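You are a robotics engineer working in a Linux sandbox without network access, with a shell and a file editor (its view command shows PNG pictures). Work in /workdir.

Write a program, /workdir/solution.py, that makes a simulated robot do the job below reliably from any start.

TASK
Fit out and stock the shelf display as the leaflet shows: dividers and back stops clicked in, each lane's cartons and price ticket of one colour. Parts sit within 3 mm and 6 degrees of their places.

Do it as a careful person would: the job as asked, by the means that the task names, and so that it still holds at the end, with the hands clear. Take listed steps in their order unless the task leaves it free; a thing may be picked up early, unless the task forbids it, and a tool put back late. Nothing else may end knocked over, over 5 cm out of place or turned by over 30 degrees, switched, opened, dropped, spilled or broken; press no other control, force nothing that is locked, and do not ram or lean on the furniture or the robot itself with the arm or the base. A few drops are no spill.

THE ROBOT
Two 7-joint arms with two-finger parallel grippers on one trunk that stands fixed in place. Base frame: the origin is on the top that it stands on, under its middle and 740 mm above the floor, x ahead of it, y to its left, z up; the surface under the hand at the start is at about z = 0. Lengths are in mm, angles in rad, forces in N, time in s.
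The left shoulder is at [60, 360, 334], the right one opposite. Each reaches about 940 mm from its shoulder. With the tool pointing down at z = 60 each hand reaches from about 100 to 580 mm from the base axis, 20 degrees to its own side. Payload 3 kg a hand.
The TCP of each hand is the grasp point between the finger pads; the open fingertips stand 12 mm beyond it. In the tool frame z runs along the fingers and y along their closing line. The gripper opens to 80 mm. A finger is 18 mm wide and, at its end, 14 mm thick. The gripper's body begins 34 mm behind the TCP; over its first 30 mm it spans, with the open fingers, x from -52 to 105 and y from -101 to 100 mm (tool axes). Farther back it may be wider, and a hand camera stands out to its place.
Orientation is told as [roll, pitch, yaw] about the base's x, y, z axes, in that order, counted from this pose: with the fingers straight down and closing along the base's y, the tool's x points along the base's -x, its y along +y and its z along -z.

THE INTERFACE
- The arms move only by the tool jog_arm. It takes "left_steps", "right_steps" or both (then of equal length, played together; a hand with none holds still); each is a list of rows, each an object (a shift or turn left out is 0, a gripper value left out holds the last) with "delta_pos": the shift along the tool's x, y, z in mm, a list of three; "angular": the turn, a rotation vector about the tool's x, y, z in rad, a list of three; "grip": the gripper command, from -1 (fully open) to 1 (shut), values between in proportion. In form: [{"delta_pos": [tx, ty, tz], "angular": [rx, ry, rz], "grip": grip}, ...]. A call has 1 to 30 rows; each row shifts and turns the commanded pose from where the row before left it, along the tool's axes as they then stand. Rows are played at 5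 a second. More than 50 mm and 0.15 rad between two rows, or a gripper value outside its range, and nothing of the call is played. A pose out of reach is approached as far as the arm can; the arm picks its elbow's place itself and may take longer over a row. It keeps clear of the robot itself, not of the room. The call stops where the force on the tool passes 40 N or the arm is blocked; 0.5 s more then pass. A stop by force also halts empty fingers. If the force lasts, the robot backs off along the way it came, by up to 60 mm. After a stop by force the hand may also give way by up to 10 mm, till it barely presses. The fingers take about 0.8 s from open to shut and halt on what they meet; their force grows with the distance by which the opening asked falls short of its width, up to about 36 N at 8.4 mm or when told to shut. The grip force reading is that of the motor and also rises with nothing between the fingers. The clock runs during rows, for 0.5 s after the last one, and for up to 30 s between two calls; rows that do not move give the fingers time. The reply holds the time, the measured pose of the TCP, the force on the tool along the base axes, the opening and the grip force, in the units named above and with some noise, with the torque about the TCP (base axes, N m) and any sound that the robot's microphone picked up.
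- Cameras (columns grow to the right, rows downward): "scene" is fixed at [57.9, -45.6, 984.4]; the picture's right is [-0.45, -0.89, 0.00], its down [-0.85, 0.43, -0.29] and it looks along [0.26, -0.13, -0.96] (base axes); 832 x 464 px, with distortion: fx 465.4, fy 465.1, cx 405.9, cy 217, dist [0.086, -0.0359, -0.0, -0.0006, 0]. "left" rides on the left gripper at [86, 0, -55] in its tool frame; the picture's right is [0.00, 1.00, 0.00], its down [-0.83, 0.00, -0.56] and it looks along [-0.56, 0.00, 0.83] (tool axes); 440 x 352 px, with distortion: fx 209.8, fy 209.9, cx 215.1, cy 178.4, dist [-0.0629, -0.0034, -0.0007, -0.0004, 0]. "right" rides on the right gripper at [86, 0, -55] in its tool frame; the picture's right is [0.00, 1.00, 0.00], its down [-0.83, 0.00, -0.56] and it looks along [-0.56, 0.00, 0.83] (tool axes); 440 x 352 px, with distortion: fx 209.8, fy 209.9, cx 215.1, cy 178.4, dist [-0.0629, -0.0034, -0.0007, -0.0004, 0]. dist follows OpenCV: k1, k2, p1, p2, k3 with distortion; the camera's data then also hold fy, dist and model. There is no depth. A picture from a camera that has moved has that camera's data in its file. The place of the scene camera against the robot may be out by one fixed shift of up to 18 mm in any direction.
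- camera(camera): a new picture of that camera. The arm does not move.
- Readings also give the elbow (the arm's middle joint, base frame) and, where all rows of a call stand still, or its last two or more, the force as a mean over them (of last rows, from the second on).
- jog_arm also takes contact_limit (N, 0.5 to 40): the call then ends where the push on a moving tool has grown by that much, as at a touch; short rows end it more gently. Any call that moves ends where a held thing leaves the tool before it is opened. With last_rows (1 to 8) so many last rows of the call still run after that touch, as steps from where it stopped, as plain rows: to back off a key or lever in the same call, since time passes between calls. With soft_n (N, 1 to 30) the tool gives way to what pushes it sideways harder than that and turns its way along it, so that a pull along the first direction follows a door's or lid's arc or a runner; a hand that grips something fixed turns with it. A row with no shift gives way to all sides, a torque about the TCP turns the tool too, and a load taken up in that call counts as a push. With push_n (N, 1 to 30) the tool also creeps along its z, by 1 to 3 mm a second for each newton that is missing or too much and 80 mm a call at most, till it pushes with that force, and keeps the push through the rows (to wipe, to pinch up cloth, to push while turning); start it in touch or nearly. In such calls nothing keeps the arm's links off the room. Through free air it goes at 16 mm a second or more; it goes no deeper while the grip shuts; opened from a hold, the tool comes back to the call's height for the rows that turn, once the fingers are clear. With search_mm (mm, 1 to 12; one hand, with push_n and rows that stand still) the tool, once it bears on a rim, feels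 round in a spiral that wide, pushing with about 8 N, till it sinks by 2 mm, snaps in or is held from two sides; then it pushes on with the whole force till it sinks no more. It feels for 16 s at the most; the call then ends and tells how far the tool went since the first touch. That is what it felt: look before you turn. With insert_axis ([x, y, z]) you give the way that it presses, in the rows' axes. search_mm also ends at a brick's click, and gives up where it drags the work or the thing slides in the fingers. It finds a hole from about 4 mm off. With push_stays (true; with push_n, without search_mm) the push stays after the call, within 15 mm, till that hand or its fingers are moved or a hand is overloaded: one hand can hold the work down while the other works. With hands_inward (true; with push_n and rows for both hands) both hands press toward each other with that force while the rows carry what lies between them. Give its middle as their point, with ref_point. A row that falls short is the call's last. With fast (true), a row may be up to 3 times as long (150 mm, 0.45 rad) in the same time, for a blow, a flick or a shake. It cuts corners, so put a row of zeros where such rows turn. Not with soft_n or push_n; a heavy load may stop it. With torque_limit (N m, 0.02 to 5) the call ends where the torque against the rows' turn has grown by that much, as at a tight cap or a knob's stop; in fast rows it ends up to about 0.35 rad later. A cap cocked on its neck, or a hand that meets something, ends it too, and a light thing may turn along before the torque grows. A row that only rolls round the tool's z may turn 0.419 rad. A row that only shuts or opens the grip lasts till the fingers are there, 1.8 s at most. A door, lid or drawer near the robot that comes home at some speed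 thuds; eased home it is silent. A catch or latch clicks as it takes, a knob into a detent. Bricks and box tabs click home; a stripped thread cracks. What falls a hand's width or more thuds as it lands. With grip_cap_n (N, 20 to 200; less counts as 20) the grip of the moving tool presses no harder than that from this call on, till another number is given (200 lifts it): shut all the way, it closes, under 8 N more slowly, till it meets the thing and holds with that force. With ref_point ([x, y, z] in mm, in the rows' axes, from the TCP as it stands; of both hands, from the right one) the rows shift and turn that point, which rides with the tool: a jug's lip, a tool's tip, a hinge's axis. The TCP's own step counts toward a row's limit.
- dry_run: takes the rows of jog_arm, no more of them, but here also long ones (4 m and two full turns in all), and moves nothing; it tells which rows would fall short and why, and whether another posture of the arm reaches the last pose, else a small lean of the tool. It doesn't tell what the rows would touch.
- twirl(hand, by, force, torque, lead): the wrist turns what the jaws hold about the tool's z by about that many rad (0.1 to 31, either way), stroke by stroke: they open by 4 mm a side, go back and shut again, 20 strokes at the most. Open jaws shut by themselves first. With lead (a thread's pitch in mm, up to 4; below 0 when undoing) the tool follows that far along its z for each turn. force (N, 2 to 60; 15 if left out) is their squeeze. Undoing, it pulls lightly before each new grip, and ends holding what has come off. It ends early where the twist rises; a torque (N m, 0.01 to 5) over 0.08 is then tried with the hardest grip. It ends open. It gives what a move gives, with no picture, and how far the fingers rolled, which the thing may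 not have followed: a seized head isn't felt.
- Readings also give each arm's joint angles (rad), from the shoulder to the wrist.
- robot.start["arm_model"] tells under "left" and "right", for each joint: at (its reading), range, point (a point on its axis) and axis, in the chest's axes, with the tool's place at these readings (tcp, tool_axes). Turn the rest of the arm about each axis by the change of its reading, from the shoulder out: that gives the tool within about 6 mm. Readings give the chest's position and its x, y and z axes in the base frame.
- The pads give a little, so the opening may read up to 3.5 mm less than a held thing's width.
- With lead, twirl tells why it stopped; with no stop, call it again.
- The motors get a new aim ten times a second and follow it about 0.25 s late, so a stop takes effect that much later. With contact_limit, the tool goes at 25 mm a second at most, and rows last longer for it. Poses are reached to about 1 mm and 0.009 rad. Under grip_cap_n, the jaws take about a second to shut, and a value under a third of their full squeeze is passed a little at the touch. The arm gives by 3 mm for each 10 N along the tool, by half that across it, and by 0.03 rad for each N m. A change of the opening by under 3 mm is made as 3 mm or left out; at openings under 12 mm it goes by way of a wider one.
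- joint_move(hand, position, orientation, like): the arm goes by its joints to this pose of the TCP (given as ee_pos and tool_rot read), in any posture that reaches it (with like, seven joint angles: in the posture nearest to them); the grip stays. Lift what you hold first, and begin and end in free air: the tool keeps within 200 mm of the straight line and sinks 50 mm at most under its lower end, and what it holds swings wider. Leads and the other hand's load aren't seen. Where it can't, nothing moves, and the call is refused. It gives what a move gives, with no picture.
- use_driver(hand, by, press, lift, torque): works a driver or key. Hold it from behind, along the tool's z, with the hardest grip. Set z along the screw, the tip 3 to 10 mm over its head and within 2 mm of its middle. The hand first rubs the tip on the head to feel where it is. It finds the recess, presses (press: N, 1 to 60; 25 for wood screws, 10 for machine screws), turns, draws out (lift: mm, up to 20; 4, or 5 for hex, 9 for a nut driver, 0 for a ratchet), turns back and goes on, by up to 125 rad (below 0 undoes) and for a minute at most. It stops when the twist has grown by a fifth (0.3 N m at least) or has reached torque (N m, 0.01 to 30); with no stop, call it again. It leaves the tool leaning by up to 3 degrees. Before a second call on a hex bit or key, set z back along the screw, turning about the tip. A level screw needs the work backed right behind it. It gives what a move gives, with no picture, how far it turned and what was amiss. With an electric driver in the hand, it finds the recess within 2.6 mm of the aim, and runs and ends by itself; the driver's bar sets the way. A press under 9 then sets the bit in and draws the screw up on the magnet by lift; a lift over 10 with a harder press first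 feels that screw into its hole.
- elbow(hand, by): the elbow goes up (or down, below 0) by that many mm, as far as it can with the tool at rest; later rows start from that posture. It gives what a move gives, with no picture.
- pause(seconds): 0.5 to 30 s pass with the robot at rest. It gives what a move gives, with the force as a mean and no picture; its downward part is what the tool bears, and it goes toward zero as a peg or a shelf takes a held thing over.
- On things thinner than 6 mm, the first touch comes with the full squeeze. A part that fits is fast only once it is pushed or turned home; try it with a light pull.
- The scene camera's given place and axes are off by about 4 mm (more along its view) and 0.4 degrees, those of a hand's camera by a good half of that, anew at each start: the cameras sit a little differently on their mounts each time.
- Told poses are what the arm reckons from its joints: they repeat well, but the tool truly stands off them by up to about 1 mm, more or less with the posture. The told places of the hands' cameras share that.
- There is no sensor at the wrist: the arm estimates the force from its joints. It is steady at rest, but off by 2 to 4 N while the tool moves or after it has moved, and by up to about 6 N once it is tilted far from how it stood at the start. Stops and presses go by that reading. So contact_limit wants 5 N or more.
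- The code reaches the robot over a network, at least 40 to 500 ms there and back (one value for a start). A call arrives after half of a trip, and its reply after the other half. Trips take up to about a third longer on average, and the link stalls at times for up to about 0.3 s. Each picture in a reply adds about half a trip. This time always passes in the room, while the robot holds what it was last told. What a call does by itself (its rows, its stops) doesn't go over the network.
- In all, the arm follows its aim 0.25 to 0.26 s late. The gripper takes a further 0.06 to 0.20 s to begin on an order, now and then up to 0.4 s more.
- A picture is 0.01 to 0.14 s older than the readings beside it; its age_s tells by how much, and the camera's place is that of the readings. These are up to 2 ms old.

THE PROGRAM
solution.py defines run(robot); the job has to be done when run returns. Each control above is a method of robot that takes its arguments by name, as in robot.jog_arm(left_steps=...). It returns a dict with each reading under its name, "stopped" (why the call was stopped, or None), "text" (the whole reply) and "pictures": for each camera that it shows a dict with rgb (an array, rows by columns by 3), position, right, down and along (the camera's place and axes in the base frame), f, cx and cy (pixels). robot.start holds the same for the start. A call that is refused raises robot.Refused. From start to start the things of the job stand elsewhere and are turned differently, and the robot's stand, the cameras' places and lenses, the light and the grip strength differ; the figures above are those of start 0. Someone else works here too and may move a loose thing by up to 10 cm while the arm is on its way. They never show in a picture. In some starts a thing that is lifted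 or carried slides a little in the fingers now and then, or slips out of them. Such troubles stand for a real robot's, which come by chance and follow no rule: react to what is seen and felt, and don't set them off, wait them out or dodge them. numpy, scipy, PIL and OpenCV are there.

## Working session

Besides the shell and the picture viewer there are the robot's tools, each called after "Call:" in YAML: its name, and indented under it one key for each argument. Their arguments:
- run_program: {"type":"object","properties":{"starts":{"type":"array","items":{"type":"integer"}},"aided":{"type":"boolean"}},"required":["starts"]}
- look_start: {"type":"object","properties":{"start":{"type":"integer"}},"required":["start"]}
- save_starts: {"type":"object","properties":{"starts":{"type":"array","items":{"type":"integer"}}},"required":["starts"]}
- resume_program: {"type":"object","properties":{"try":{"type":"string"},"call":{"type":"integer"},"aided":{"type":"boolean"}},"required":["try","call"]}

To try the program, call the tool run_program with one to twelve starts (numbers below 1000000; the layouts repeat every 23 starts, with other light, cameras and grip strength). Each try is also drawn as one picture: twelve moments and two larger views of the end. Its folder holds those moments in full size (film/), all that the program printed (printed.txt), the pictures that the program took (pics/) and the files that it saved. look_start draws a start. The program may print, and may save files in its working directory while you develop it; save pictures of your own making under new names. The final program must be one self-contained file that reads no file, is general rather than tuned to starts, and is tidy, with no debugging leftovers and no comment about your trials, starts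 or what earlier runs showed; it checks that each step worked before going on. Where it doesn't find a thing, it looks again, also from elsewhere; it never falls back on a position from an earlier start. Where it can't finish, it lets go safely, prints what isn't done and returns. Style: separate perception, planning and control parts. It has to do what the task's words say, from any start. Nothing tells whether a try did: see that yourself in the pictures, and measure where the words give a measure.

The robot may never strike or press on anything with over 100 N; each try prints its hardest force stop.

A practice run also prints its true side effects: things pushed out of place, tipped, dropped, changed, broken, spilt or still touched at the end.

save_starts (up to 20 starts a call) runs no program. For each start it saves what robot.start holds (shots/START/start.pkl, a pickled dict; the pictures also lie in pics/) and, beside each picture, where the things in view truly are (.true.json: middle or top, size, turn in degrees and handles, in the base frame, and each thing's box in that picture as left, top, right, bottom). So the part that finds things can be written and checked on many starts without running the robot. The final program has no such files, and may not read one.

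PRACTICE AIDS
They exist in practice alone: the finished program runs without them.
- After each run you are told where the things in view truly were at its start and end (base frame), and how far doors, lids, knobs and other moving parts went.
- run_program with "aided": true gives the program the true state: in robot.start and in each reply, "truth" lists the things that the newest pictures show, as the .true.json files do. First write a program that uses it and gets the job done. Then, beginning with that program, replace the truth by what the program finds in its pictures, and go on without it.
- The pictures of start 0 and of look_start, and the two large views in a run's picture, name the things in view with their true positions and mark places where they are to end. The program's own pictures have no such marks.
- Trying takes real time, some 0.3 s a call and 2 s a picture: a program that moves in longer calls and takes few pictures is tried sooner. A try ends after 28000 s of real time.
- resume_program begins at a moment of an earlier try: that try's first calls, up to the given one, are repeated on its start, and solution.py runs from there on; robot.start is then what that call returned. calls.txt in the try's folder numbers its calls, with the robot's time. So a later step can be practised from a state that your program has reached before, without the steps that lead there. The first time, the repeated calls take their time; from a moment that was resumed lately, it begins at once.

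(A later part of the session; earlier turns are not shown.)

Call:
run_program:
  starts: [0,1,2,3,4,5,10,13,14,16]
  aided: true

```text
start 0: the program ran to its end; ended at 1768 s after 917 calls; force stops 0; side effects: none; picture: runs/028_start0/film.png
truly, at the start (base frame, mm): display base middle [256.0, -172.0, 14.0], turned -176.0 degrees; front fence middle [263.0, -327.0, 27.0], turned -90.0 degrees; price ticket middle [215.0, -402.0, 23.0], turned -90.0 degrees; descaler carton middle [422.0, -501.0, 40.0], turned 96.0 degrees; descaler carton middle [535.0, -321.0, 40.0], turned -102.0 degrees; front fence middle [263.0, -402.0, 27.0], turned -90.0 degrees; price ticket middle [215.0, -477.0, 23.0], turned -90.0 degrees; drain cleaner carton middle [428.0, -224.0, 40.0], turned 7.0 degrees; drain cleaner carton middle [201.0, -559.0, 40.0], turned -70.0 degrees; front fence middle [263.0, -477.0, 27.0], turned -90.0 degrees; price ticket middle [215.0, -327.0, 23.0], turned -90.0 degrees; cistern block carton middle [454.0, -392.0, 40.0], turned -86.0 degrees; cistern block carton middle [468.0, -310.0, 40.0], turned -168.0 degrees; display header middle [448.0, 77.0, 71.0], turned -104.0 degrees; lane divider middle [314.0, 180.0, 33.0], turned -104.0 degrees; lane divider middle [303.0, 136.0, 33.0], turned -104.0 degrees
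truly, at the end (base frame, mm): display base middle [255.0, -172.0, 14.0], turned -176.0 degrees; front fence middle [262.0, -327.0, 27.0], turned -90.0 degrees; price ticket middle [316.0, -79.0, 22.0], turned 3.0 degrees; descaler carton middle [319.0, -129.0, 47.0], turned -176.0 degrees; descaler carton middle [321.0, -166.0, 47.0], turned 4.0 degrees; front fence middle [185.0, -112.0, 26.0], turned 4.0 degrees; price ticket middle [250.0, -84.0, 22.0], turned 4.0 degrees; drain cleaner carton middle [252.0, -134.0, 47.0], turned -176.0 degrees; drain cleaner carton middle [256.0, -170.0, 47.0], turned 4.0 degrees; front fence middle [317.0, -104.0, 26.0], turned -176.0 degrees; price ticket middle [247.0, -289.0, 9.0], turned 23.0 degrees; cistern block carton middle [187.0, -137.0, 47.0], turned 4.0 degrees; cistern block carton middle [190.0, -174.0, 47.0], turned 4.0 degrees; display header middle [261.0, -257.0, 70.0], turned -176.0 degrees; lane divider middle [354.0, -165.0, 32.0], turned -176.0 degrees; lane divider middle [288.0, -169.0, 32.0], turned -176.0 degrees
real 2304 cpu 284 sim 1768 calls 911 setbacks 5 open 2

start 1: the program ran to its end; ended at 3616 s after 1615 calls; force stops 0; side effects: none; picture: runs/028_start1/film.png
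truly, at the start (base frame, mm): display base middle [350.0, -154.0, 14.0], turned 178.0 degrees; front fence middle [242.0, -364.0, 27.0], turned -102.0 degrees; price ticket middle [180.0, -428.0, 23.0], turned -102.0 degrees; descaler carton middle [466.0, -528.0, 40.0], turned 89.0 degrees; descaler carton middle [469.0, -419.0, 40.0], turned -93.0 degrees; front fence middle [227.0, -438.0, 27.0], turned -102.0 degrees; price ticket middle [165.0, -502.0, 23.0], turned -102.0 degrees; drain cleaner carton middle [384.0, -327.0, 40.0], turned -78.0 degrees; drain cleaner carton middle [401.0, -476.0, 40.0], turned -140.0 degrees; front fence middle [212.0, -511.0, 27.0], turned -102.0 degrees; price ticket middle [194.0, -355.0, 23.0], turned -102.0 degrees; cistern block carton middle [405.0, -402.0, 40.0], turned -90.0 degrees; cistern block carton middle [449.0, -301.0, 40.0], turned -85.0 degrees; display header middle [445.0, 100.0, 71.0], turned -93.0 degrees; lane divider middle [294.0, 178.0, 33.0], turned -93.0 degrees; lane divider middle [291.0, 132.0, 33.0], turned -93.0 degrees
truly, at the end (base frame, mm): display base middle [350.0, -153.0, 14.0], turned 178.0 degrees; front fence middle [238.0, -363.0, 27.0], turned -102.0 degrees; price ticket middle [180.0, -428.0, 23.0], turned -102.0 degrees; descaler carton middle [416.0, -153.0, 47.0], turned 178.0 degrees; descaler carton middle [417.0, -117.0, 47.0], turned -2.0 degrees; front fence middle [223.0, -437.0, 27.0], turned -102.0 degrees; price ticket middle [165.0, -502.0, 23.0], turned -102.0 degrees; drain cleaner carton middle [351.0, -115.0, 47.0], turned -2.0 degrees; drain cleaner carton middle [350.0, -151.0, 47.0], turned -2.0 degrees; front fence middle [418.0, -91.0, 26.0], turned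 -2.0 degrees; price ticket middle [195.0, -355.0, 23.0], turned -102.0 degrees; cistern block carton middle [285.0, -113.0, 47.0], turned -2.0 degrees; cistern block carton middle [283.0, -149.0, 47.0], turned -1.0 degrees; display header middle [346.0, -242.0, 70.0], turned 178.0 degrees; lane divider middle [449.0, -157.0, 32.0], turned 178.0 degrees; lane divider middle [383.0, -154.0, 32.0], turned 178.0 degrees
real 7322 cpu 3564 sim 3616 calls 1615 setbacks 26 open 6

start 2: the program ran to its end; ended at 3645 s after 1618 calls; force stops 0; side effects: none; picture: runs/028_start2/film.png
truly, at the start (base frame, mm): display base middle [305.0, -140.0, 14.0], turned -90.0 degrees; front fence middle [258.0, -311.0, 27.0], turned -92.0 degrees; price ticket middle [207.0, -384.0, 23.0], turned -92.0 degrees; descaler carton middle [191.0, -566.0, 40.0], turned 161.0 degrees; descaler carton middle [551.0, -387.0, 40.0], turned -96.0 degrees; front fence middle [255.0, -386.0, 27.0], turned -92.0 degrees; price ticket middle [204.0, -459.0, 23.0], turned -92.0 degrees; drain cleaner carton middle [103.0, -233.0, 40.0], turned 90.0 degrees; drain cleaner carton middle [538.0, -499.0, 40.0], turned -13.0 degrees; front fence middle [252.0, -461.0, 27.0], turned -92.0 degrees; price ticket middle [210.0, -310.0, 23.0], turned -92.0 degrees; cistern block carton middle [404.0, -384.0, 40.0], turned -172.0 degrees; cistern block carton middle [441.0, -315.0, 40.0], turned 176.0 degrees; display header middle [386.0, 161.0, 71.0], turned -87.0 degrees; lane divider middle [228.0, 222.0, 33.0], turned -87.0 degrees; lane divider middle [230.0, 176.0, 33.0], turned -87.0 degrees
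truly, at the end (base frame, mm): display base middle [304.0, -140.0, 14.0], turned -90.0 degrees; front fence middle [257.0, -311.0, 27.0], turned -91.0 degrees; price ticket middle [217.0, -73.0, 22.0], turned 90.0 degrees; descaler carton middle [191.0, -566.0, 40.0], turned 161.0 degrees; descaler carton middle [551.0, -387.0, 40.0], turned -96.0 degrees; front fence middle [242.0, -74.0, 26.0], turned 90.0 degrees; price ticket middle [216.0, -139.0, 22.0], turned 90.0 degrees; drain cleaner carton middle [266.0, -139.0, 47.0], turned -90.0 degrees; drain cleaner carton middle [302.0, -140.0, 47.0], turned -90.0 degrees; front fence middle [240.0, -206.0, 26.0], turned -91.0 degrees; price ticket middle [216.0, -206.0, 22.0], turned 90.0 degrees; cistern block carton middle [460.0, -137.0, 40.0], turned -171.0 degrees; cistern block carton middle [441.0, 71.0, 22.0], turned -146.0 degrees; display header middle [391.0, -141.0, 70.0], turned -90.0 degrees; lane divider middle [305.0, -41.0, 32.0], turned -90.0 degrees; lane divider middle [305.0, -107.0, 32.0], turned -90.0 degrees
real 5523 cpu 1677 sim 3645 calls 1615 setbacks 16 open 7

start 3: the program ran to its end; ended at 2312 s after 1183 calls; force stops 0; side effects: none; picture: runs/028_start3/film.png
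truly, at the start (base frame, mm): display base middle [328.0, -41.0, 14.0], turned -19.0 degrees; front fence middle [222.0, -231.0, 27.0], turned -87.0 degrees; price ticket middle [178.0, -308.0, 23.0], turned -87.0 degrees; descaler carton middle [547.0, -380.0, 40.0], turned -105.0 degrees; descaler carton middle [525.0, -303.0, 40.0], turned -62.0 degrees; front fence middle [226.0, -306.0, 27.0], turned -87.0 degrees; price ticket middle [182.0, -383.0, 23.0], turned -87.0 degrees; drain cleaner carton middle [128.0, -53.0, 40.0], turned 53.0 degrees; drain cleaner carton middle [261.0, -516.0, 40.0], turned -4.0 degrees; front fence middle [230.0, -381.0, 27.0], turned -87.0 degrees; price ticket middle [174.0, -233.0, 23.0], turned -87.0 degrees; cistern block carton middle [410.0, -320.0, 40.0], turned -120.0 degrees; cistern block carton middle [402.0, -239.0, 40.0], turned -75.0 degrees; display header middle [428.0, 253.0, 71.0], turned -85.0 degrees; lane divider middle [267.0, 307.0, 33.0], turned -85.0 degrees; lane divider middle [271.0, 262.0, 33.0], turned -85.0 degrees
truly, at the end (base frame, mm): display base middle [311.0, -52.0, 14.0], turned -19.0 degrees; front fence middle [445.0, 86.0, 2.0], turned 14.0 degrees; price ticket middle [219.0, -113.0, 22.0], turned 161.0 degrees; descaler carton middle [247.0, -33.0, 47.0], turned 161.0 degrees; descaler carton middle [235.0, -68.0, 47.0], turned 161.0 degrees; front fence middle [352.0, -134.0, 26.0], turned -19.0 degrees; price ticket middle [283.0, -133.0, 22.0], turned 161.0 degrees; drain cleaner carton middle [310.0, -55.0, 47.0], turned -19.0 degrees; drain cleaner carton middle [298.0, -89.0, 47.0], turned -19.0 degrees; front fence middle [227.0, -91.0, 26.0], turned -19.0 degrees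; price ticket middle [344.0, -157.0, 22.0], turned 161.0 degrees; cistern block carton middle [373.0, -76.0, 47.0], turned 161.0 degrees; cistern block carton middle [358.0, -112.0, 47.0], turned 161.0 degrees; display header middle [339.0, 30.0, 70.0], turned -19.0 degrees; lane divider middle [217.0, -19.0, 32.0], turned -19.0 degrees; lane divider middle [280.0, -41.0, 32.0], turned -19.0 degrees
real 3006 cpu 394 sim 2312 calls 1181 setbacks 7 open 4

start 4: the program ran to its end; ended at 2679 s after 1372 calls; force stops 0; side effects: none; picture: runs/028_start4/film.png
truly, at the start (base frame, mm): display base middle [357.0, -345.0, 14.0], turned 13.0 degrees; front fence middle [193.0, -533.0, 27.0], turned -103.0 degrees; price ticket middle [129.0, -595.0, 23.0], turned -103.0 degrees; descaler carton middle [403.0, -752.0, 40.0], turned -125.0 degrees; descaler carton middle [538.0, -618.0, 40.0], turned -121.0 degrees; front fence middle [176.0, -606.0, 27.0], turned -103.0 degrees; price ticket middle [112.0, -668.0, 23.0], turned -103.0 degrees; drain cleaner carton middle [407.0, -516.0, 40.0], turned -83.0 degrees; drain cleaner carton middle [346.0, -673.0, 40.0], turned 77.0 degrees; front fence middle [159.0, -679.0, 27.0], turned -103.0 degrees; price ticket middle [146.0, -522.0, 23.0], turned -103.0 degrees; cistern block carton middle [413.0, -648.0, 40.0], turned -101.0 degrees; cistern block carton middle [495.0, -536.0, 40.0], turned -79.0 degrees; display header middle [446.0, -40.0, 71.0], turned -86.0 degrees; lane divider middle [286.0, 17.0, 33.0], turned -86.0 degrees; lane divider middle [290.0, -29.0, 33.0], turned -86.0 degrees
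truly, at the end (base frame, mm): display base middle [357.0, -345.0, 14.0], turned 13.0 degrees; front fence middle [441.0, -416.0, 26.0], turned 13.0 degrees; price ticket middle [312.0, -446.0, 22.0], turned -167.0 degrees; descaler carton middle [304.0, -397.0, 47.0], turned -170.0 degrees; descaler carton middle [296.0, -362.0, 50.0], turned 10.0 degrees; front fence middle [436.0, -393.0, 26.0], turned 13.0 degrees; price ticket middle [376.0, -431.0, 22.0], turned -168.0 degrees; drain cleaner carton middle [365.0, -383.0, 47.0], turned -167.0 degrees; drain cleaner carton middle [358.0, -348.0, 47.0], turned 12.0 degrees; front fence middle [306.0, -422.0, 26.0], turned 13.0 degrees; price ticket middle [139.0, -519.0, 24.0], turned -104.0 degrees; cistern block carton middle [423.0, -332.0, 47.0], turned -167.0 degrees; cistern block carton middle [430.0, -368.0, 47.0], turned -167.0 degrees; display header middle [337.0, -259.0, 70.0], turned 13.0 degrees; lane divider middle [325.0, -352.0, 32.0], turned 13.0 degrees; lane divider middle [260.0, -367.0, 32.0], turned 13.0 degrees
real 3534 cpu 348 sim 2679 calls 1368 setbacks 29 open 7

start 5: the program ran to its end; ended at 2252 s after 1134 calls; force stops 0; side effects: none; picture: runs/028_start5/film.png
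truly, at the start (base frame, mm): display base middle [219.0, -160.0, 14.0], turned 87.0 degrees; front fence middle [232.0, -359.0, 27.0], turned -91.0 degrees; price ticket middle [183.0, -433.0, 23.0], turned -91.0 degrees; descaler carton middle [402.0, -562.0, 40.0], turned -78.0 degrees; descaler carton middle [411.0, -482.0, 40.0], turned -90.0 degrees; front fence middle [231.0, -433.0, 27.0], turned -91.0 degrees; price ticket middle [182.0, -508.0, 23.0], turned -91.0 degrees; drain cleaner carton middle [458.0, -34.0, 40.0], turned -113.0 degrees; drain cleaner carton middle [593.0, -528.0, 40.0], turned 19.0 degrees; front fence middle [230.0, -508.0, 27.0], turned -91.0 degrees; price ticket middle [184.0, -358.0, 23.0], turned -91.0 degrees; cistern block carton middle [430.0, -302.0, 40.0], turned -116.0 degrees; cistern block carton middle [376.0, -8.0, 40.0], turned 27.0 degrees; display header middle [361.0, 165.0, 71.0], turned -86.0 degrees; lane divider middle [201.0, 222.0, 33.0], turned -86.0 degrees; lane divider middle [204.0, 176.0, 33.0], turned -86.0 degrees
truly, at the end (base frame, mm): display base middle [238.0, -143.0, 14.0], turned 87.0 degrees; price ticket middle [323.0, -213.0, 22.0], turned -93.0 degrees; descaler carton middle [275.0, -211.0, 47.0], turned -92.0 degrees; descaler carton middle [236.0, -209.0, 47.0], turned -93.0 degrees; price ticket middle [326.0, -147.0, 22.0], turned -92.0 degrees; drain cleaner carton middle [277.0, -144.0, 47.0], turned 87.0 degrees; drain cleaner carton middle [240.0, -143.0, 47.0], turned 87.0 degrees; price ticket middle [329.0, -81.0, 22.0], turned -93.0 degrees; cistern block carton middle [280.0, -79.0, 47.0], turned -92.0 degrees; cistern block carton middle [243.0, -78.0, 47.0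], turned 88.0 degrees; display header middle [152.0, -139.0, 70.0], turned 87.0 degrees; lane divider middle [242.0, -44.0, 32.0], turned 87.0 degrees; lane divider middle [239.0, -110.0, 32.0], turned 87.0 degrees; lane divider middle [236.0, -176.0, 32.0], turned 88.0 degrees; lane divider middle [233.0, -242.0, 32.0], turned 87.0 degrees; back stop middle [201.0, -207.0, 36.0], turned 87.0 degrees
real 2924 cpu 377 sim 2251 calls 1125 setbacks 13 open 1

start 10: the program ran to its end; ended at 2384 s after 1040 calls; force stops 0; side effects: none; picture: runs/028_start10/film.png
truly, at the start (base frame, mm): display base middle [335.0, -244.0, 14.0], turned 4.0 degrees; front fence middle [257.0, -424.0, 27.0], turned -90.0 degrees; price ticket middle [209.0, -499.0, 23.0], turned -90.0 degrees; descaler carton middle [81.0, -513.0, 40.0], turned 52.0 degrees; descaler carton middle [588.0, -497.0, 40.0], turned 54.0 degrees; front fence middle [257.0, -499.0, 27.0], turned -90.0 degrees; price ticket middle [209.0, -574.0, 23.0], turned -90.0 degrees; drain cleaner carton middle [393.0, -427.0, 40.0], turned 77.0 degrees; drain cleaner carton middle [420.0, -676.0, 40.0], turned 2.0 degrees; front fence middle [257.0, -574.0, 27.0], turned -90.0 degrees; price ticket middle [209.0, -424.0, 23.0], turned -90.0 degrees; cistern block carton middle [416.0, -557.0, 40.0], turned 124.0 degrees; cistern block carton middle [463.0, -420.0, 40.0], turned -33.0 degrees; display header middle [460.0, -5.0, 71.0], turned -88.0 degrees; lane divider middle [303.0, 59.0, 33.0], turned -88.0 degrees; lane divider middle [304.0, 13.0, 33.0], turned -88.0 degrees
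truly, at the end (base frame, mm): display base middle [343.0, -237.0, 14.0], turned 6.0 degrees; descaler carton middle [277.0, -246.0, 47.0], turned -174.0 degrees; descaler carton middle [282.0, -282.0, 47.0], turned 6.0 degrees; price ticket middle [352.0, -324.0, 22.0], turned -174.0 degrees; drain cleaner carton middle [347.0, -277.0, 47.0], turned -174.0 degrees; drain cleaner carton middle [344.0, -238.0, 47.0], turned 6.0 degrees; cistern block carton middle [409.0, -232.0, 47.0], turned 6.0 degrees; cistern block carton middle [412.0, -269.0, 47.0], turned -175.0 degrees; display header middle [335.0, -152.0, 70.0], turned 6.0 degrees; lane divider middle [245.0, -247.0, 32.0], turned 6.0 degrees; lane divider middle [310.0, -240.0, 32.0], turned 6.0 degrees; lane divider middle [376.0, -233.0, 32.0], turned 6.0 degrees; lane divider middle [332.0, -131.0, 24.0], turned -87.0 degrees; back stop middle [500.0, -332.0, 32.0], turned 91.0 degrees; back stop middle [405.0, -196.0, 36.0], turned 6.0 degrees; back stop middle [274.0, -210.0, 36.0], turned 6.0 degrees
real 3002 cpu 415 sim 2384 calls 1038 setbacks 14 open 2

start 13: the program ran to its end; ended at 6688 s after 2624 calls; force stops 0; side effects: none; picture: runs/028_start13/film.png
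truly, at the start (base frame, mm): display base middle [246.0, -144.0, 14.0], turned 168.0 degrees; front fence middle [254.0, -340.0, 27.0], turned -87.0 degrees; price ticket middle [210.0, -418.0, 23.0], turned -87.0 degrees; descaler carton middle [313.0, -586.0, 40.0], turned 123.0 degrees; descaler carton middle [593.0, -335.0, 40.0], turned -75.0 degrees; front fence middle [258.0, -415.0, 27.0], turned -87.0 degrees; price ticket middle [214.0, -493.0, 23.0], turned -87.0 degrees; drain cleaner carton middle [459.0, -229.0, 40.0], turned -52.0 degrees; drain cleaner carton middle [438.0, -500.0, 40.0], turned -24.0 degrees; front fence middle [262.0, -490.0, 27.0], turned -87.0 degrees; price ticket middle [206.0, -343.0, 23.0], turned -87.0 degrees; cistern block carton middle [505.0, -397.0, 40.0], turned -56.0 degrees; cistern block carton middle [468.0, -128.0, 40.0], turned 132.0 degrees; display header middle [363.0, 103.0, 71.0], turned -110.0 degrees; lane divider middle [242.0, 222.0, 33.0], turned -110.0 degrees; lane divider middle [226.0, 179.0, 33.0], turned -110.0 degrees
truly, at the end (base frame, mm): display base middle [245.0, -144.0, 14.0], turned 168.0 degrees; front fence middle [193.0, -68.0, 26.0], turned -12.0 degrees; price ticket middle [440.0, -12.0, 2.0], turned 46.0 degrees; descaler carton middle [311.0, -155.0, 47.0], turned 168.0 degrees; descaler carton middle [319.0, -120.0, 47.0], turned -12.0 degrees; front fence middle [323.0, -95.0, 26.0], turned -12.0 degrees; price ticket middle [433.0, -198.0, 2.0], turned -89.0 degrees; drain cleaner carton middle [247.0, -142.0, 47.0], turned -11.0 degrees; drain cleaner carton middle [254.0, -104.0, 47.0], turned -12.0 degrees; front fence middle [445.0, 87.0, 2.0], turned 170.0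 degrees; price ticket middle [440.0, -113.0, 2.0], turned 135.0 degrees; cistern block carton middle [189.0, -93.0, 47.0], turned -11.0 degrees; cistern block carton middle [181.0, -129.0, 47.0], turned 168.0 degrees; display header middle [228.0, -229.0, 70.0], turned 168.0 degrees; lane divider middle [213.0, -138.0, 32.0], turned 168.0 degrees; lane divider middle [342.0, -165.0, 32.0], turned 168.0 degrees
real 8905 cpu 1851 sim 6687 calls 2616 setbacks 32 open 8

start 14: the program ran to its end; ended at 1598 s after 888 calls; force stops 0; side effects: none; picture: runs/028_start14/film.png
truly, at the start (base frame, mm): display base middle [248.0, -21.0, 14.0], turned 10.0 degrees; front fence middle [269.0, -220.0, 27.0], turned -91.0 degrees; price ticket middle [219.0, -294.0, 23.0], turned -91.0 degrees; descaler carton middle [388.0, -491.0, 40.0], turned 118.0 degrees; descaler carton middle [507.0, -308.0, 40.0], turned -78.0 degrees; front fence middle [267.0, -295.0, 27.0], turned -91.0 degrees; price ticket middle [217.0, -369.0, 23.0], turned -91.0 degrees; drain cleaner carton middle [417.0, 59.0, 40.0], turned -76.0 degrees; drain cleaner carton middle [522.0, -395.0, 40.0], turned -56.0 degrees; front fence middle [265.0, -370.0, 27.0], turned -91.0 degrees; price ticket middle [221.0, -219.0, 23.0], turned -91.0 degrees; cistern block carton middle [411.0, -278.0, 40.0], turned -118.0 degrees; cistern block carton middle [490.0, -219.0, 40.0], turned -84.0 degrees; display header middle [407.0, 286.0, 71.0], turned -74.0 degrees; lane divider middle [239.0, 311.0, 33.0], turned -74.0 degrees; lane divider middle [252.0, 266.0, 33.0], turned -74.0 degrees
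truly, at the end (base frame, mm): display base middle [247.0, -22.0, 14.0], turned 10.0 degrees; price ticket middle [197.0, -120.0, 22.0], turned -171.0 degrees; descaler carton middle [189.0, -72.0, 47.0], turned -170.0 degrees; descaler carton middle [183.0, -37.0, 47.0], turned -170.0 degrees; front fence middle [323.0, -74.0, 26.0], turned 10.0 degrees; price ticket middle [262.0, -109.0, 22.0], turned -171.0 degrees; drain cleaner carton middle [248.0, -24.0, 47.0], turned -170.0 degrees; drain cleaner carton middle [255.0, -62.0, 47.0], turned 9.0 degrees; price ticket middle [328.0, -97.0, 22.0], turned -171.0 degrees; cistern block carton middle [312.0, -13.0, 47.0], turned -170.0 degrees; cistern block carton middle [320.0, -48.0, 47.0], turned -171.0 degrees; display header middle [233.0, 63.0, 70.0], turned 10.0 degrees; lane divider middle [345.0, -5.0, 32.0], turned 10.0 degrees; lane divider middle [280.0, -16.0, 32.0], turned 10.0 degrees; lane divider middle [150.0, -38.0, 32.0], turned 10.0 degrees; lane divider middle [215.0, -27.0, 32.0], turned 10.0 degrees
real 2003 cpu 170 sim 1598 calls 885 setbacks 7 open 0

start 16: the program ran to its end; ended at 5300 s after 2623 calls; force stops 0; side effects: none; picture: runs/028_start16/film.png
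truly, at the start (base frame, mm): display base middle [209.0, -35.0, 14.0], turned 163.0 degrees; front fence middle [248.0, -238.0, 27.0], turned -97.0 degrees; price ticket middle [192.0, -306.0, 23.0], turned -97.0 degrees; descaler carton middle [251.0, -488.0, 40.0], turned -155.0 degrees; descaler carton middle [554.0, -292.0, 40.0], turned -106.0 degrees; front fence middle [239.0, -312.0, 27.0], turned -97.0 degrees; price ticket middle [183.0, -381.0, 23.0], turned -97.0 degrees; drain cleaner carton middle [408.0, 0.0, 40.0], turned 122.0 degrees; drain cleaner carton middle [406.0, -398.0, 40.0], turned 11.0 degrees; front fence middle [230.0, -386.0, 27.0], turned -97.0 degrees; price ticket middle [201.0, -232.0, 23.0], turned -97.0 degrees; cistern block carton middle [421.0, -281.0, 40.0], turned 29.0 degrees; cistern block carton middle [404.0, -159.0, 40.0], turned -27.0 degrees; display header middle [399.0, 257.0, 71.0], turned -80.0 degrees; lane divider middle [234.0, 298.0, 33.0], turned -80.0 degrees; lane divider middle [242.0, 253.0, 33.0], turned -80.0 degrees
truly, at the end (base frame, mm): display base middle [208.0, -36.0, 14.0], turned 162.0 degrees; front fence middle [290.0, 5.0, 26.0], turned 163.0 degrees; price ticket middle [298.0, 27.0, 22.0], turned -18.0 degrees; descaler carton middle [282.0, -19.0, 47.0], turned -18.0 degrees; descaler carton middle [273.0, -54.0, 47.0], turned -18.0 degrees; front fence middle [227.0, 25.0, 26.0], turned 162.0 degrees; price ticket middle [235.0, 47.0, 22.0], turned -18.0 degrees; drain cleaner carton middle [209.0, -35.0, 47.0], turned 162.0 degrees; drain cleaner carton middle [221.0, 2.0, 47.0], turned 162.0 degrees; front fence middle [164.0, 45.0, 26.0], turned -18.0 degrees; price ticket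 middle [172.0, 68.0, 22.0], turned -18.0 degrees; cistern block carton middle [146.0, -14.0, 47.0], turned 163.0 degrees; cistern block carton middle [157.0, 21.0, 47.0], turned -18.0 degrees; display header middle [182.0, -118.0, 70.0], turned 162.0 degrees; lane divider middle [303.0, -66.0, 32.0], turned 163.0 degrees; lane divider middle [240.0, -46.0, 32.0], turned 162.0 degrees
real 6527 cpu 949 sim 5300 calls 2618 setbacks 34 open 2
```

```bash
cd /workdir; cat > dev/sb.sh <<'EOF'
#!/bin/bash
# sb.sh RUN START [maxlines]
grep -E "SETBACK|CHANGED|FIND|DROP|SEARCH|HANDOVER|Not done" /workdir/runs/$(printf %03d $1)_start$2/trace.txt | sed -E 's/^ *([0-9]+) +[0-9.]+ +/\1 /; s/SETBACK (the )?/! /; s/CHANGED/=/; s/PRINT //; s/([0-9])\.[0-9]?([] ])/\1\2/g; s/ +/ /g; s/\[ /[/g; s/ \]/]/g; s/ -> .*HANDOVER.*/ HO/; s/ on the base.//' | grep -v "slipped out" | awk '{k=$0; sub(/^[0-9]+ /,"",k); if (k==p) n++; else {if(n) printf " x%d",n+1; n=0; printf "\n%s",$0}; p=k} END{print ""}' | head -${3:-40}
EOF
chmod +x dev/sb.sh; for s in 0 3 5 10; do echo "== $s"; dev/sb.sh 28 $s; done; ls -la runs/028_start13/shots.pkl
```

```text
== 0

250 CARRY back stop [296 -549 17 172 90] HO
259 ! back stop needs another grasp
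259 CARRY back stop [297 -547 16 174 84] HO
270 ! back stop needs another grasp
270 CARRY back stop [297 -542 18 172 83] HO
332 DROP fence [263 -328 111 -90 0]
344 = fence [519 -144 1 90 90] 
415 SEARCH []
665 DROP blue ticket [213 -403 152 -90 0]
722 DROP green ticket [256 -182 189 -21 10]
743 = blue ticket [214 -403 8 88 0] | true [0 0 0] dyaw 0 tilt 0/0
743 = green ticket [240 -276 9 22 90] | true [0 0 -0] dyaw 0 tilt 88/90
805 SEARCH [] x3
911 Not done: the fence at [0 -64]
911 Not done: the ticket at [66 -88]
== 3

194 DROP back stop [285 -227 84 -87 0]
210 = back stop [281 -227 8 -86 0] 
261 DROP back stop [289 -302 230 -87 0]
284 = back stop [289 -301 8 -87 0] 
366 DROP fence [454 90 312 5 19]
377 = fence [440 104 1 13 90] | true [-0 -0 0] dyaw 1 tilt 90/90
394 DROP fence [343 -156 232 -19 0]
407 = fence [357 -163 1 -14 90] | true [-0 -1 6] dyaw -5 tilt 112/90
470 SEARCH []
502 = fence [358 -167 16 -19 109] | true [1 -0 -1] dyaw 1 tilt 112/110
529 CARRY fence [358 -167 16 -19 109] HO
580 SEARCH []
797 DROP orange carton [276 -527 56 175 4]
805 = orange carton [273 -524 0 173 0] | true [1 -0 0] dyaw -1 tilt 0/0
865 ! blue ticket needs another way down
958 DROP orange ticket [281 -135 172 160 0]
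993 SEARCH ['orange ticket']
1067 = orange ticket [282 -133 7 161 0] | true [0 0 0] dyaw -0 tilt 9/0
1107 = orange ticket [279 -130 7 160 0] | true [3 -3 0] dyaw 1 tilt 9/0
1107 SEARCH []
1124 = green carton [370 -84 7 -18 5] unseated | true [1 5 -0] dyaw -1 tilt 0/5
1124 = orange carton [307 -61 7 -19 4] unseated | true [1 3 -0] dyaw 0 tilt 0/4
1124 SEARCH []
1139 = orange ticket [282 -130 7 160 0] | true [0 -2 0] dyaw 0 tilt 9/0
1139 = green carton [368 -80 8 -20 3] | true [2 2 -1] dyaw 1 tilt 0/4
1139 = orange carton [309 -55 7 -19 0] | true [0 0 0] dyaw 0 tilt 0/0
1154 = green carton [372 -76 7 -19 0] | true [0 0 0] dyaw 1 tilt 0/0
1154 SEARCH []
1181 Not done: the fence at [0 -64]
1181 Not done: the carton at [66 -2]
1181 Not done: the carton at [0 -2]
1181 Not done: the ticket at [0 -88]
== 5

223 DROP back stop [294 -434 28 -91 0]
240 = back stop [294 -434 8 -91 0] 
278 CARRY back stop [306 -548 25 -139 90] HO
427 ! fence needs another way down
465 = blue carton [377 -584 17 -92 90] | true [0 -0 0] dyaw 1 tilt 90/90
552 ! left arm was stopped (left hand): the held thing left the tool; the commanded pose is now the measured one
563 = orange carton [387 -10 17 -114 90] | true [0 -0 0] dyaw -0 tilt 90/90
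581 ! right arm was stopped (right hand): the held thing left the tool; the commanded pose is now the measured one
589 = orange carton [395 -149 17 91 90] | true [-0 0 -0] dyaw 0 tilt 90/90
746 DROP green carton [429 -300 73 63 0]
763 = green carton [430 -301 0 62 0] | true [-0 0 0] dyaw 0 tilt 0/0
841 ! orange carton is not seen where it was
856 = orange carton [367 -275 17 155 90] | true [0 -0 -0] dyaw 0 tilt 90/90
975 ! left hand was stopped on its way down
987 FIND tray None m0.12 n238
1013 ! orange ticket needs another grasp x2
1049 SEARCH ['green ticket']
1058 = green ticket [329 -80 7 87 0] | true [-0 -0 0] dyaw -0 tilt 0/0
1103 SEARCH []
1125 Not done: the ticket at [66 -88]
== 10

160 DROP divider [372 -165 181 -41 1]
173 = divider [512 -298 3 -178 90] 
173 SEARCH []
234 DROP back stop [321 -498 79 -89 0]
247 = back stop [320 -498 8 -89 0] 
280 CARRY back stop [341 -388 25 -67 90] HO
295 DROP back stop [467 -352 229 -13 94]
307 = back stop [493 -331 0 -92 0] 
314 ! back stop is not seen where it was x8
541 ! something has moved x3
1004 = back stop [489 -332 0 -177 0] 
1004 SEARCH [] x2
1027 = back stop [487 -329 0 89 0] 
1038 Not done: the divider at [99 0]
1038 Not done: the back stop at [0 34]
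-rw-r--r-- 1 agent agent 127421861 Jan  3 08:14 runs/028_start13/shots.pkl
```

```bash
cd /workdir && for s in 1 2 4; do echo "== $s"; dev/sb.sh 28 $s 42 | grep -v "Not done" | sed 's/ | true/ T/; s/ dyaw//; s/ tilt//; s/; the commanded.*//'; done
```

```text
== 1

203 DROP back stop [288 -535 70 -102 4]
218 = back stop [332 -565 17 -107 120] 
218 CARRY back stop [256 -438 25 84 90] HO
481 SEARCH []
513 DROP fence [240 -363 46 -101 0]
526 = fence [531 -49 0 92 0] 
543 DROP fence [226 -437 166 -100 0]
573 = fence [352 -195 7 8 0] 
579 ! fence is not seen where it was
591 = fence [525 -205 1 88 90] 
625 SEARCH []
816 DROP green carton [406 -401 53 89 0]
827 = fence [523 -200 4 88 90] 
827 = green carton [406 -401 0 89 0] T [-0 0 0] 0 0/0
880 DROP orange carton [431 -264 255 37 9]
894 = orange carton [410 -305 25 -125 90] T [-0 -0 0] -17 90/90
969 ! fingers missed the blue ticket x10
1278 SEARCH [] x2
1334 ! fingers missed the blue ticket x10
== 2

106 ! divider needs another way down
172 ! left hand was stopped on its way down
183 = back stop [321 -73 24 -89 90] 
204 DROP back stop [338 -204 171 -90 0]
217 = back stop [330 -203 24 -87 90] 
217 CARRY back stop [313 -274 25 11 90] HO
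235 DROP back stop [368 -127 226 5 83]
248 = back stop [453 -170 17 -2 90] 
248 CARRY back stop [453 -170 17 -2 90] HO
312 SEARCH []
353 DROP fence [258 -311 102 -92 0]
365 = fence [525 -230 1 90 90] 
383 ! fence needs another way down
433 SEARCH []
467 DROP orange carton [460 -263 183 -141 1]
477 = fence [522 -282 1 93 90] 
477 = orange carton [462 -264 0 38 0] T [-0 -0 0] -0 0/0
661 ! left hand was stopped on its way down
671 = header [378 160 8 -87 0] T [4 0 0] 0 4/0
671 = green carton [464 38 17 -146 90] T [-1 -0 5] 1 86/90
700 SEARCH []
742 = green carton [463 38 19 -145 86] T [-0 -0 -0] -0 86/87
779 ! left hand was stopped on its way down
796 = header [385 161 8 -87 0] T [-2 -0 0] 0 4/0
796 = orange carton [460 -59 25 91 90] T [0 -1 -0] 1 90/90
888 SEARCH []
953 = orange carton [260 -137 7 -90 5] unseated T [1 -1 -0] 1 0/5
961 ! orange carton needs another grasp
981 ! orange carton needs another way down
1001 SEARCH []
1043 = back stop [319 -73 24 -84 90] 
1185 ! orange ticket needs another way down
1195 ! orange ticket did not go home
1257 = back stop [321 -73 24 -89 90] 
1257 SEARCH [] x4
== 4

110 DROP divider [324 -188 193 -54 2]
123 = divider [317 -196 3 -58 90] T [0 -0 0] 12 90/90
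155 SEARCH []
182 DROP back stop [239 -620 37 -103 0]
193 = back stop [238 -621 8 -104 0] 
338 DROP fence [435 -391 231 13 0]
347 = fence [533 -470 1 92 90] T [-116 77 24] -80 1/90
361 DROP fence [194 -532 167 -103 0]
380 = green ticket [142 -520 8 -102 0] T [1 -1 0] -0 14/0
380 = fence [164 -505 9 60 90] T [-1 -0 4] 0 103/90
443 CARRY fence [173 -68 1 -45 90] HO
484 ! right hand was stopped on its way down x8
754 ! blue carton did not go home
884 DROP green ticket [141 -520 53 -102 0]
890 = blue carton [288 -355 8 18 7] unseated T [1 -1 -1] -6 0/7
890 = green ticket [151 -514 9 -102 90] T [2 -8 14] -2 38/90
919 SEARCH []
965 = blue carton [293 -359 7 12 0] T [-1 -1 0] -1 0/0
965 = header [344 -256 13 12 2] unseated T [-0 -2 4] 0 6/3
965 SEARCH []
975 FIND tray None m0.28 n64
975 = header [348 -258 17 12 6] T [0 -1 0] 0 6/6
1002 ! fence did not go home x4
1072 ! fence needs another way down
1111 ! fence did not go home x7
1285 ! blue carton did not go home x3
1325 SEARCH []
1365 = blue carton [304 -396 7 10 0] unseated T [-0 -0 0] -0 0/0
1365 = blue carton [293 -360 9 -169 5] unseated T [-0 -0 0] -0 6/5
1365 = header [339 -256 8 12 0] unseated T [-1 -2 -0] 0 3/1
```

```bash
cd /workdir && dev/tx.sh 28 2 150 172 | cut -c1-190 | tail -12; echo; dev/tx.sh 28 2 632 661 "locate" | cut -c1-190 | tail -9; echo 5; dev/tx.sh 28 5 452 465 "ins|locate6" | cut -c1-190 | tail -9;  dev/tx.sh 28 5 960 975 | cut -c1-190 | tail -7; echo 1; dev/tx.sh 28 1 950 969 | cut -c1-190 | tail -9
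```

```text
 take left c1.2 w4 o18.0 tip[0 -15 42.] lean0 n2 h140 q[0.9 1.1 0.8 0.8 -0.7 1.4 -0.1]
 leave left c0.3 w4 o18.0 tip[0 -15 42.] lean0 n2 h140 q[0.8 0 0.2 2.3 -0 0.8 -0.5]
 157 291.9 locate5 back stop [319.2 -387.4] [1.4 -0.2 0 0 0 0.3] m0.51 n202 t1.0 v1 
 157 291.9 locate5 back stop [319.2 -387.4] [1.4 -0.2 0 0 0 0.3] m0.51 n202 t1.0 v1 
 159 298.6 locate3 back stop [318.9 -388.8] [0.3 0 0 0 0 -0.2] m0.45 n198 t1.0 v1 
 159 298.6 locate3 back stop [318.9 -388.8] [0.2 0 0 0 0 -0.1] m0.47 n400 t1.0 v2 
 163 303.9 shut 3.3 31.1 [1.7 1.2 -0.6] 
 171 315.9 held [0.9 0.2 1.2 0.3 0.2 0.2] [0.45, 0.46, 0.45, 0.31] 
 171 315.9 base [0.3 0.6 -0.6 0 0 0.2] m0.76 n1324
 172 321.0 jog [323.7 -74.2 135.1] [1.6 -1.7 -0.8] row 19 (left hand): the held thing left the tool; the commanded pose is now the measured one 
 172 321.0 SETBACK the left hand was stopped on its way down
 172 321.0 SETBACK the back stop slipped out of the fingers

 641 1334.1 ins [-0.4 0.6 -0.6] [-0.3 1.2 -1.1] row 4 (left hand): touch 
 645 1341.2 CARRY green carton [460 28 0 -138.9 0.] -> [460 28 0 -138.9 0.] rest cost 0.8
 take left c0.4 w50 o64.0 tip[0 0 54.] lean0 n2 h140 q[0.3 0 0.4 2.3 -0 0.8 -3.3]
 leave left c0.4 w50 o64.0 tip[0 0 54.] lean0 n2 h140 q[0.3 0 0.4 2.3 -0 0.8 -3.3]
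 655 1375.5 shut 48.8 17.2 [1.2 0.1 -1.5] 
 660 1382.8 held [-0.5 0.3 0.3 -0.3 0 0.1] [0.76, 0.75, 0.51, 0.34] | true [0.3 -0.9 0.3] dyaw -0 tilt 1/0
 661 1389.0 jog [461.1 28.2 106.8] [3.1 0.1 -1.] row 27 (left hand): the held thing left the tool; the commanded pose is now the measured one 
 661 1389.0 SETBACK the left hand was stopped on its way down
 661 1389.0 SETBACK the green carton slipped out of the fingers
5
 465 917.3 rack [0 0 0 0 0 0.] m0.00 n0
 465 917.3 tray [0.4 0.1 0.1 0 0 -0.2] m0.65 n315
 465 917.3 locate6 orange carton [592.1 -528.4] [-0.1 0 0 0 0 -0.] m0.61 n352 t1.0 v3 | true [1 0.4 0.] dyaw -0 tilt 0/0
 465 917.3 locate6 orange ticket [181 -507.9] [0.2 -0.4 0 0 0 0.6] m0.57 n146 t0.2 v3 | true [1.4 0.1 0.] dyaw 0 tilt 0/0
 465 917.3 locate6 blue carton [410.9 -481.8] [-0 -0.2 0 0 0 0.9] m0.75 n460 t0.9 v3 | true [-0.1 -0.2 0.] dyaw -1 tilt 0/0
 465 917.3 CHANGED blue carton [377.9 -584.3 17 -92.7 90.] | true [0 -0.5 0.] dyaw 1 tilt 90/90
 465 917.3 CARRY blue carton [411.1 -481.8 0 90.9 0.] -> [237.6 -209 7 87.4 0.] seat cost 4.2
 take right c0.5 w50 o64.0 tip[0 0 54.] lean30 n2 h140 q[-0.6 -0.1 0.3 2.4 -0.1 1.3 -3.4]
 leave right c3.0 w50 o64.0 tip[0 0 54.] lean30 n3 h140 q[1.4 -0.5 -0.9 2.7 -0.1 1.2 -2.4]
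 962 1876.5 locate3 green ticket [184.1 -357.8] [-0.1 0 0 0 0 -0.] m0.74 n144 t0.4 v2 | true [-0.1 -0.3 0.] dyaw -0 tilt 0/0
 966 1882.9 shut 47.3 17.3 [-1.5 2.2 1.8] 
 974 1894.9 held [0.1 0.3 -0.3 -0 0.2 -0.] [0.72, 0.65, 0.27, 0.37] | true [-0.4 0.6 -0.3] dyaw -0 tilt 0/0
 974 1894.9 base [-0.4 0.3 0.6 0 0 0.1] m0.74 n645
 975 1898.9 jog [339 -81.7 156.9] [-1.4 1.5 1.2] row 9 (left hand): the held thing left the tool; the commanded pose is now the measured one ['heard: thud']
 975 1898.9 SETBACK the left hand was stopped on its way down
 975 1898.9 SETBACK the green ticket slipped out of the fingers
1
 leave left c2.0 w44 o58.0 tip[0 5 30.] lean30 n3 h140 q[0.8 -0.4 0.4 2.9 1.2 0.5 1.5]
 958 1844.2 locate5 fence [225.7 -309.3] [1 -0.9 0 0 0 4.9] m0.61 n95 t0.0 v1 | true [4.4 -0.9 0.] dyaw 0 tilt 14/0
 958 1844.2 locate5 fence [225.7 -309.3] [1 -0.9 0 0 0 4.9] m0.61 n95 t0.0 v1 | true [4.4 -0.9 0.] dyaw 0 tilt 14/0
 958 1844.2 SETBACK the fence needs another grasp
 958 1844.2 CARRY fence [224.6 -310.1 8 -95.4 0.] -> [163.7 44.1 7 -17.5 0.] seat cost 8.2
 take right c4.8 w44 o58.0 tip[0 5 30.] lean30 n3 h140 q[1.4 0.7 -1.3 2.2 0.4 1.9 -0.2]
 leave right c0.4 w44 o58.0 tip[0 5 30.] lean30 n2 h140 q[0.8 0.1 0.5 2.2 -0 1.3 0.1]
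 968 1863.2 locate5 fence [224.6 -310.1] [0.4 1.3 0 0 0 0.3] m0.62 n85 t0.0 v1 | true [3.2 -0.4 0.] dyaw 0 tilt 14/0
 968 1863.2 locate5 fence [224.6 -310.1] [0.4 1.3 0 0 0 0.3] m0.62 n85 t0.0 v1 | true [3.2 -0.4 0.] dyaw 0 tilt 14/0
```

```bash
cd /workdir && sed -i 's/| grep -v "slipped out" |/| sed "s, | true, T,; s, dyaw,,; s, tilt,,; s,; the commanded.*,," | grep -v "Not done" | awk '"'"'\/slipped\/ \&\& d {d=0; next} {d=\/DROP\/; print}'"'"' |/' dev/sb.sh; for s in 13 16; do echo "== $s"; dev/sb.sh 28 $s 38; done
```

```text
== 13

98 DROP divider [238 -33 213 -152 4]
110 = divider [532 -49 0 2 0] 
143 SEARCH []
157 = divider [231 -7 3 -157 90] T [-41 -140 28] -35 0/90
174 DROP back stop [303 -191 172 168 0]
188 = divider [243 -12 14 80 91] T [-53 -136 18] 88 0/92
188 = back stop [303 -186 7 170 0] 
256 CARRY back stop [285 -408 25 103 90] HO
404 DROP fence [309 -520 145 -87 15]
417 = fence [271 -560 1 123 90] T [-1 1 4] 0 94/90
417 SEARCH []
427 = fence [270 -558 5 124 86] T [-0 -0 -0] -0 94/86
480 DROP green carton [467 -128 138 132 0]
497 = green carton [467 -127 0 132 0] T [0 -0 0] -0 0/0
659 DROP orange carton [253 -103 172 168 0]
691 SEARCH ['orange carton']
700 = fence [523 163 0 93 0] unseated 
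782 DROP blue ticket [278 -321 183 -61 0]
796 = blue ticket [277 -324 8 120 0] T [0 -0 0] -0 0/0
843 ! base is not seen where it was x7
1174 ! blue ticket needs another grasp
1184 ! blue ticket is not seen where it was
1198 = fence [721 -233 1 71 90] 
1198 = blue ticket [429 -1 1 45 90] T [0 0 0] 0 90/90
1283 SEARCH ['orange carton']
1292 = blue ticket [428 -1 1 46 90] T [0 -0 0] -0 90/90
1305 = blue ticket [429 -1 -0 46 84] T [0 0 0] -0 90/84
1412 ! fence needs another grasp
1580 SEARCH ['orange carton']
1591 = blue ticket [428 -1 1 45 90] T [0 -0 0] 0 90/90
1665 SEARCH ['orange carton']
1680 = green ticket [208 -341 8 -88 0] T [-2 -1 0] 1 0/0
1715 = fence [437 70 5 168 92] T [4 -1 -2] 1 90/92
1803 ! base is not seen where it was
1813 = blue ticket [428 -3 3 46 96] T [1 1 -0] 0 90/96
1834 = blue ticket [429 -1 1 45 96] T [0 -0 2] 0 90/96
1840 ! base is not seen where it was x6
== 16

136 ! right arm is too cramped to get down with the divider
210 ! left arm is too cramped to get down with the divider
253 ! right arm is too cramped to get down with the divider
328 ! left arm is too cramped to get down with the divider
380 ! divider did not go home
416 ! right arm is too cramped to get down with the divider
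460 ! left arm is too cramped to get down with the divider
512 ! divider did not go home
555 ! left arm is too cramped to get down with the divider
607 ! divider did not go home
643 DROP back stop [269 -222 216 -151 1]
664 = fence [240 -235 8 -97 0] T [3 -1 0] 1 14/0
664 = back stop [330 -246 25 -134 90] 
664 = back stop [356 -147 18 85 90] 
703 CARRY back stop [356 -147 18 85 90] HO
773 DROP green carton [404 -159 133 151 0]
789 = green carton [404 -158 0 152 0] T [-0 -0 0] 0 0/0
821 CARRY back stop [331 -245 25 -134 90] HO
833 DROP back stop [329 -244 105 -135 90]
849 = back stop [302 -268 26 113 90] 
849 CARRY back stop [302 -268 26 113 90] HO
945 ! fence is not seen where it was
955 = fence [226 -385 8 -94 0] T [-3 -0 0] -1 14/0
955 = blue ticket [184 -307 8 -95 0] T [0 0 0] 1 0/0
955 = orange ticket [178 -381 8 -94 0] T [0 -0 0] -1 0/0
955 = fence [225 -309 8 -100 0] T [3 -1 0] 5 14/0
955 = green ticket [186 -232 8 -93 0] T [2 0 0] -1 14/0
958 ! fence needs another grasp
977 DROP fence [281 -294 113 -93 17]
995 = fence [219 -385 8 -94 0] T [3 -0 0] -1 14/0
995 = fence [254 -345 9 166 90] T [-0 0 0] -0 90/90
1014 DROP blue carton [415 -187 171 159 0]
1026 = blue carton [415 -188 0 159 0] T [0 -0 0] 0 0/0
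1044 DROP fence [395 -286 271 -68 6]
1053 = fence [291 -261 9 66 90] T [1 0 0] 0 90/90
1053 CARRY fence [291 -261 9 66 90] HO
1323 SEARCH []
```

```bash
cd /workdir && dev/tx.sh 28 16 95 262 "locate|base |held|shut" | cut -c1-200 | tail -32; dev/sb.sh 28 16 80 | tail -n +39 | cut -c1-80 | head -24
```

```text
 leave left c1.8 w7 o21.0 tip[0 9 31.] lean30 n2 h140 q[-0 0.7 1.6 2.3 -0.7 1.5 0.2]
 193 344.6 locate5 divider [250.1 207.] [0.1 -0.6 0 0 0 -0.] m0.96 n100 t0.0 v1 
 193 344.6 locate5 divider [250.1 207.] [0.1 -0.6 0 0 0 -0.] m0.96 n100 t0.0 v1 
 195 350.8 locate3 divider [249.5 206.8] [-0 -0.3 0 0 0 0.] m0.93 n94 t0.0 v1 
 195 350.8 locate3 divider [249.5 206.8] [-0 -0.2 0 0 0 0.] m0.95 n194 t0.0 v2 
 200 356.6 shut 7.0 43.9 [1.6 0.5 4.3] 
 209 371.4 held [-0.1 0.3 0.1 0.1 -0.1 -0.1] [0.85, 0.86, 0.8, 0.64] 
 209 371.4 base [-0.4 1.4 -0.2 0 0 0.] m0.75 n1349
 210 377.6 SETBACK the left arm is too cramped to get down with the divider
 212 381.6 RELEAVE [250.1 207 8 -79.8 0.] left c1.5 w7 o21.0 tip[0 10 31.] lean30 n2 h140 q[0.3 -0.5 0.2 2.8 0.4 1.2 0.4]
 218 389.9 held [-0.1 0.1 0.2 0 -0.2 0.] [0.87, 0.92, 0.88, 0.71] 
 218 389.9 rack [0 0 0 0 0 0.] m0.86 n17
 220 396.9 held [-0.1 0 0.1 0 -0.2 0.] [0.89, 0.91, 0.86, 0.67] 
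 220 396.9 rack [0 0 0 0 0 0.] m0.00 n0
 223 399.7 ins [-0.4 -0.8 9.1] [1.6 -0.6 2.7] 
 224 401.6 ins [-0.5 -0.7 -0.1] [1.6 -0.5 4.4] row 7 (left hand): touch 
 228 404.6 locate2 divider [250.1 207.] [-0.6 -0.2 0 0 0 -0.2] m0.92 n82 t0.0 v1 
 228 404.6 locate5F divider [250.1 207.] [-0.3 -0.7 -1.5 1.6 -0.4 -0.3] m0.93 n84 t0.0 v1 
 230 409.6 CARRY divider [250.1 207 8 -79.8 0.] -> [113.7 -6.7 7 162.6 0.] seat cost 23.0
 take right c0.4 w7 o21.0 tip[0 9 31.] lean0 n2 h140 q[0.7 0.4 0.6 2 -0.3 0.9 -1.9]
 leave right c22.5 w7 o21.0 tip[0 9 31.] lean0 n2 h140 q[1.3 -0.4 0.1 2.8 0.1 0.7 0.1]
 237 423.5 locate5 divider [250.1 207.] [-1.5 1.3 0 0 0 -0.1] m0.93 n136 t0.0 v1 
 237 423.5 locate5 divider [250.1 207.] [-1.5 1.3 0 0 0 -0.1] m0.93 n136 t0.0 v1 
 239 429.9 locate3 divider [251.1 208.6] [0.3 0 0 0 0 -0.1] m0.88 n136 t0.0 v1 
 239 429.9 locate3 divider [251.1 208.6] [0.3 0.1 0 0 0 -0.1] m0.88 n272 t0.0 v2 
 244 436.6 shut 7.0 43.9 [0.1 -0.5 0.5] 
 252 448.9 held [-0.5 0.3 -0.6 -0.2 -0.1 0.2] [0.76, 0.75, 0.63, 0.26] 
 252 448.9 base [0.1 -1.6 -0.2 0 0 0.] m0.78 n1343
 253 455.9 SETBACK the right arm is too cramped to get down with the divider
 255 460.3 RELEAVE [233.8 297.5 8 -79.8 0.] right c1.3 w7 o21.0 tip[-0 10 31.] lean1 n2 h140 q[0.4 1 1.2 1.6 -1 1.3 -1.5]
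 261 467.7 held [-0.3 -0.1 -0.1 0.1 -0.2 -0.] [0.92, 0.91, 0.9, 0.4] 
 261 467.7 rack [0 0 0 0 0 0.] m0.00 n0
1536 DROP orange carton [219 3 232 162 0]
1568 SEARCH ['orange carton']
1685 ! green ticket needs another way down
1700 ! green ticket is not seen to stand as it was put
1717 = green ticket [234 -236 8 -95 0] T [2 -0 0] 0 14/0
1761 ! base is not seen where it was x7
2037 ! fingers missed the green ticket
2045 = green ticket [416 -125 -5 -87 18] T [-8 -1 -6] -1 90/18
2066 = green ticket [417 -126 1 -88 90] T [0 -1 0] -1 90/90
2105 = green ticket [415 -126 3 -89 95] T [2 -1 -0] 1 90/96
2124 SEARCH ['orange carton']
2156 = fence [388 80 2 -103 88] T [1 -2 -1] -0 90/88
2221 CARRY fence [388 79 1 -103 90] HO
2234 ! fence is not seen where it was
2248 = fence [379 9 1 76 90] T [0 -0 0] -0 90/90
2267 CARRY fence [380 9 1 76 90] HO
2355 ! fence is not seen to stand as it was put
2383 SEARCH ['orange carton']
2511 ! green ticket needs another grasp x2
2546 ! green ticket needs another way down
```

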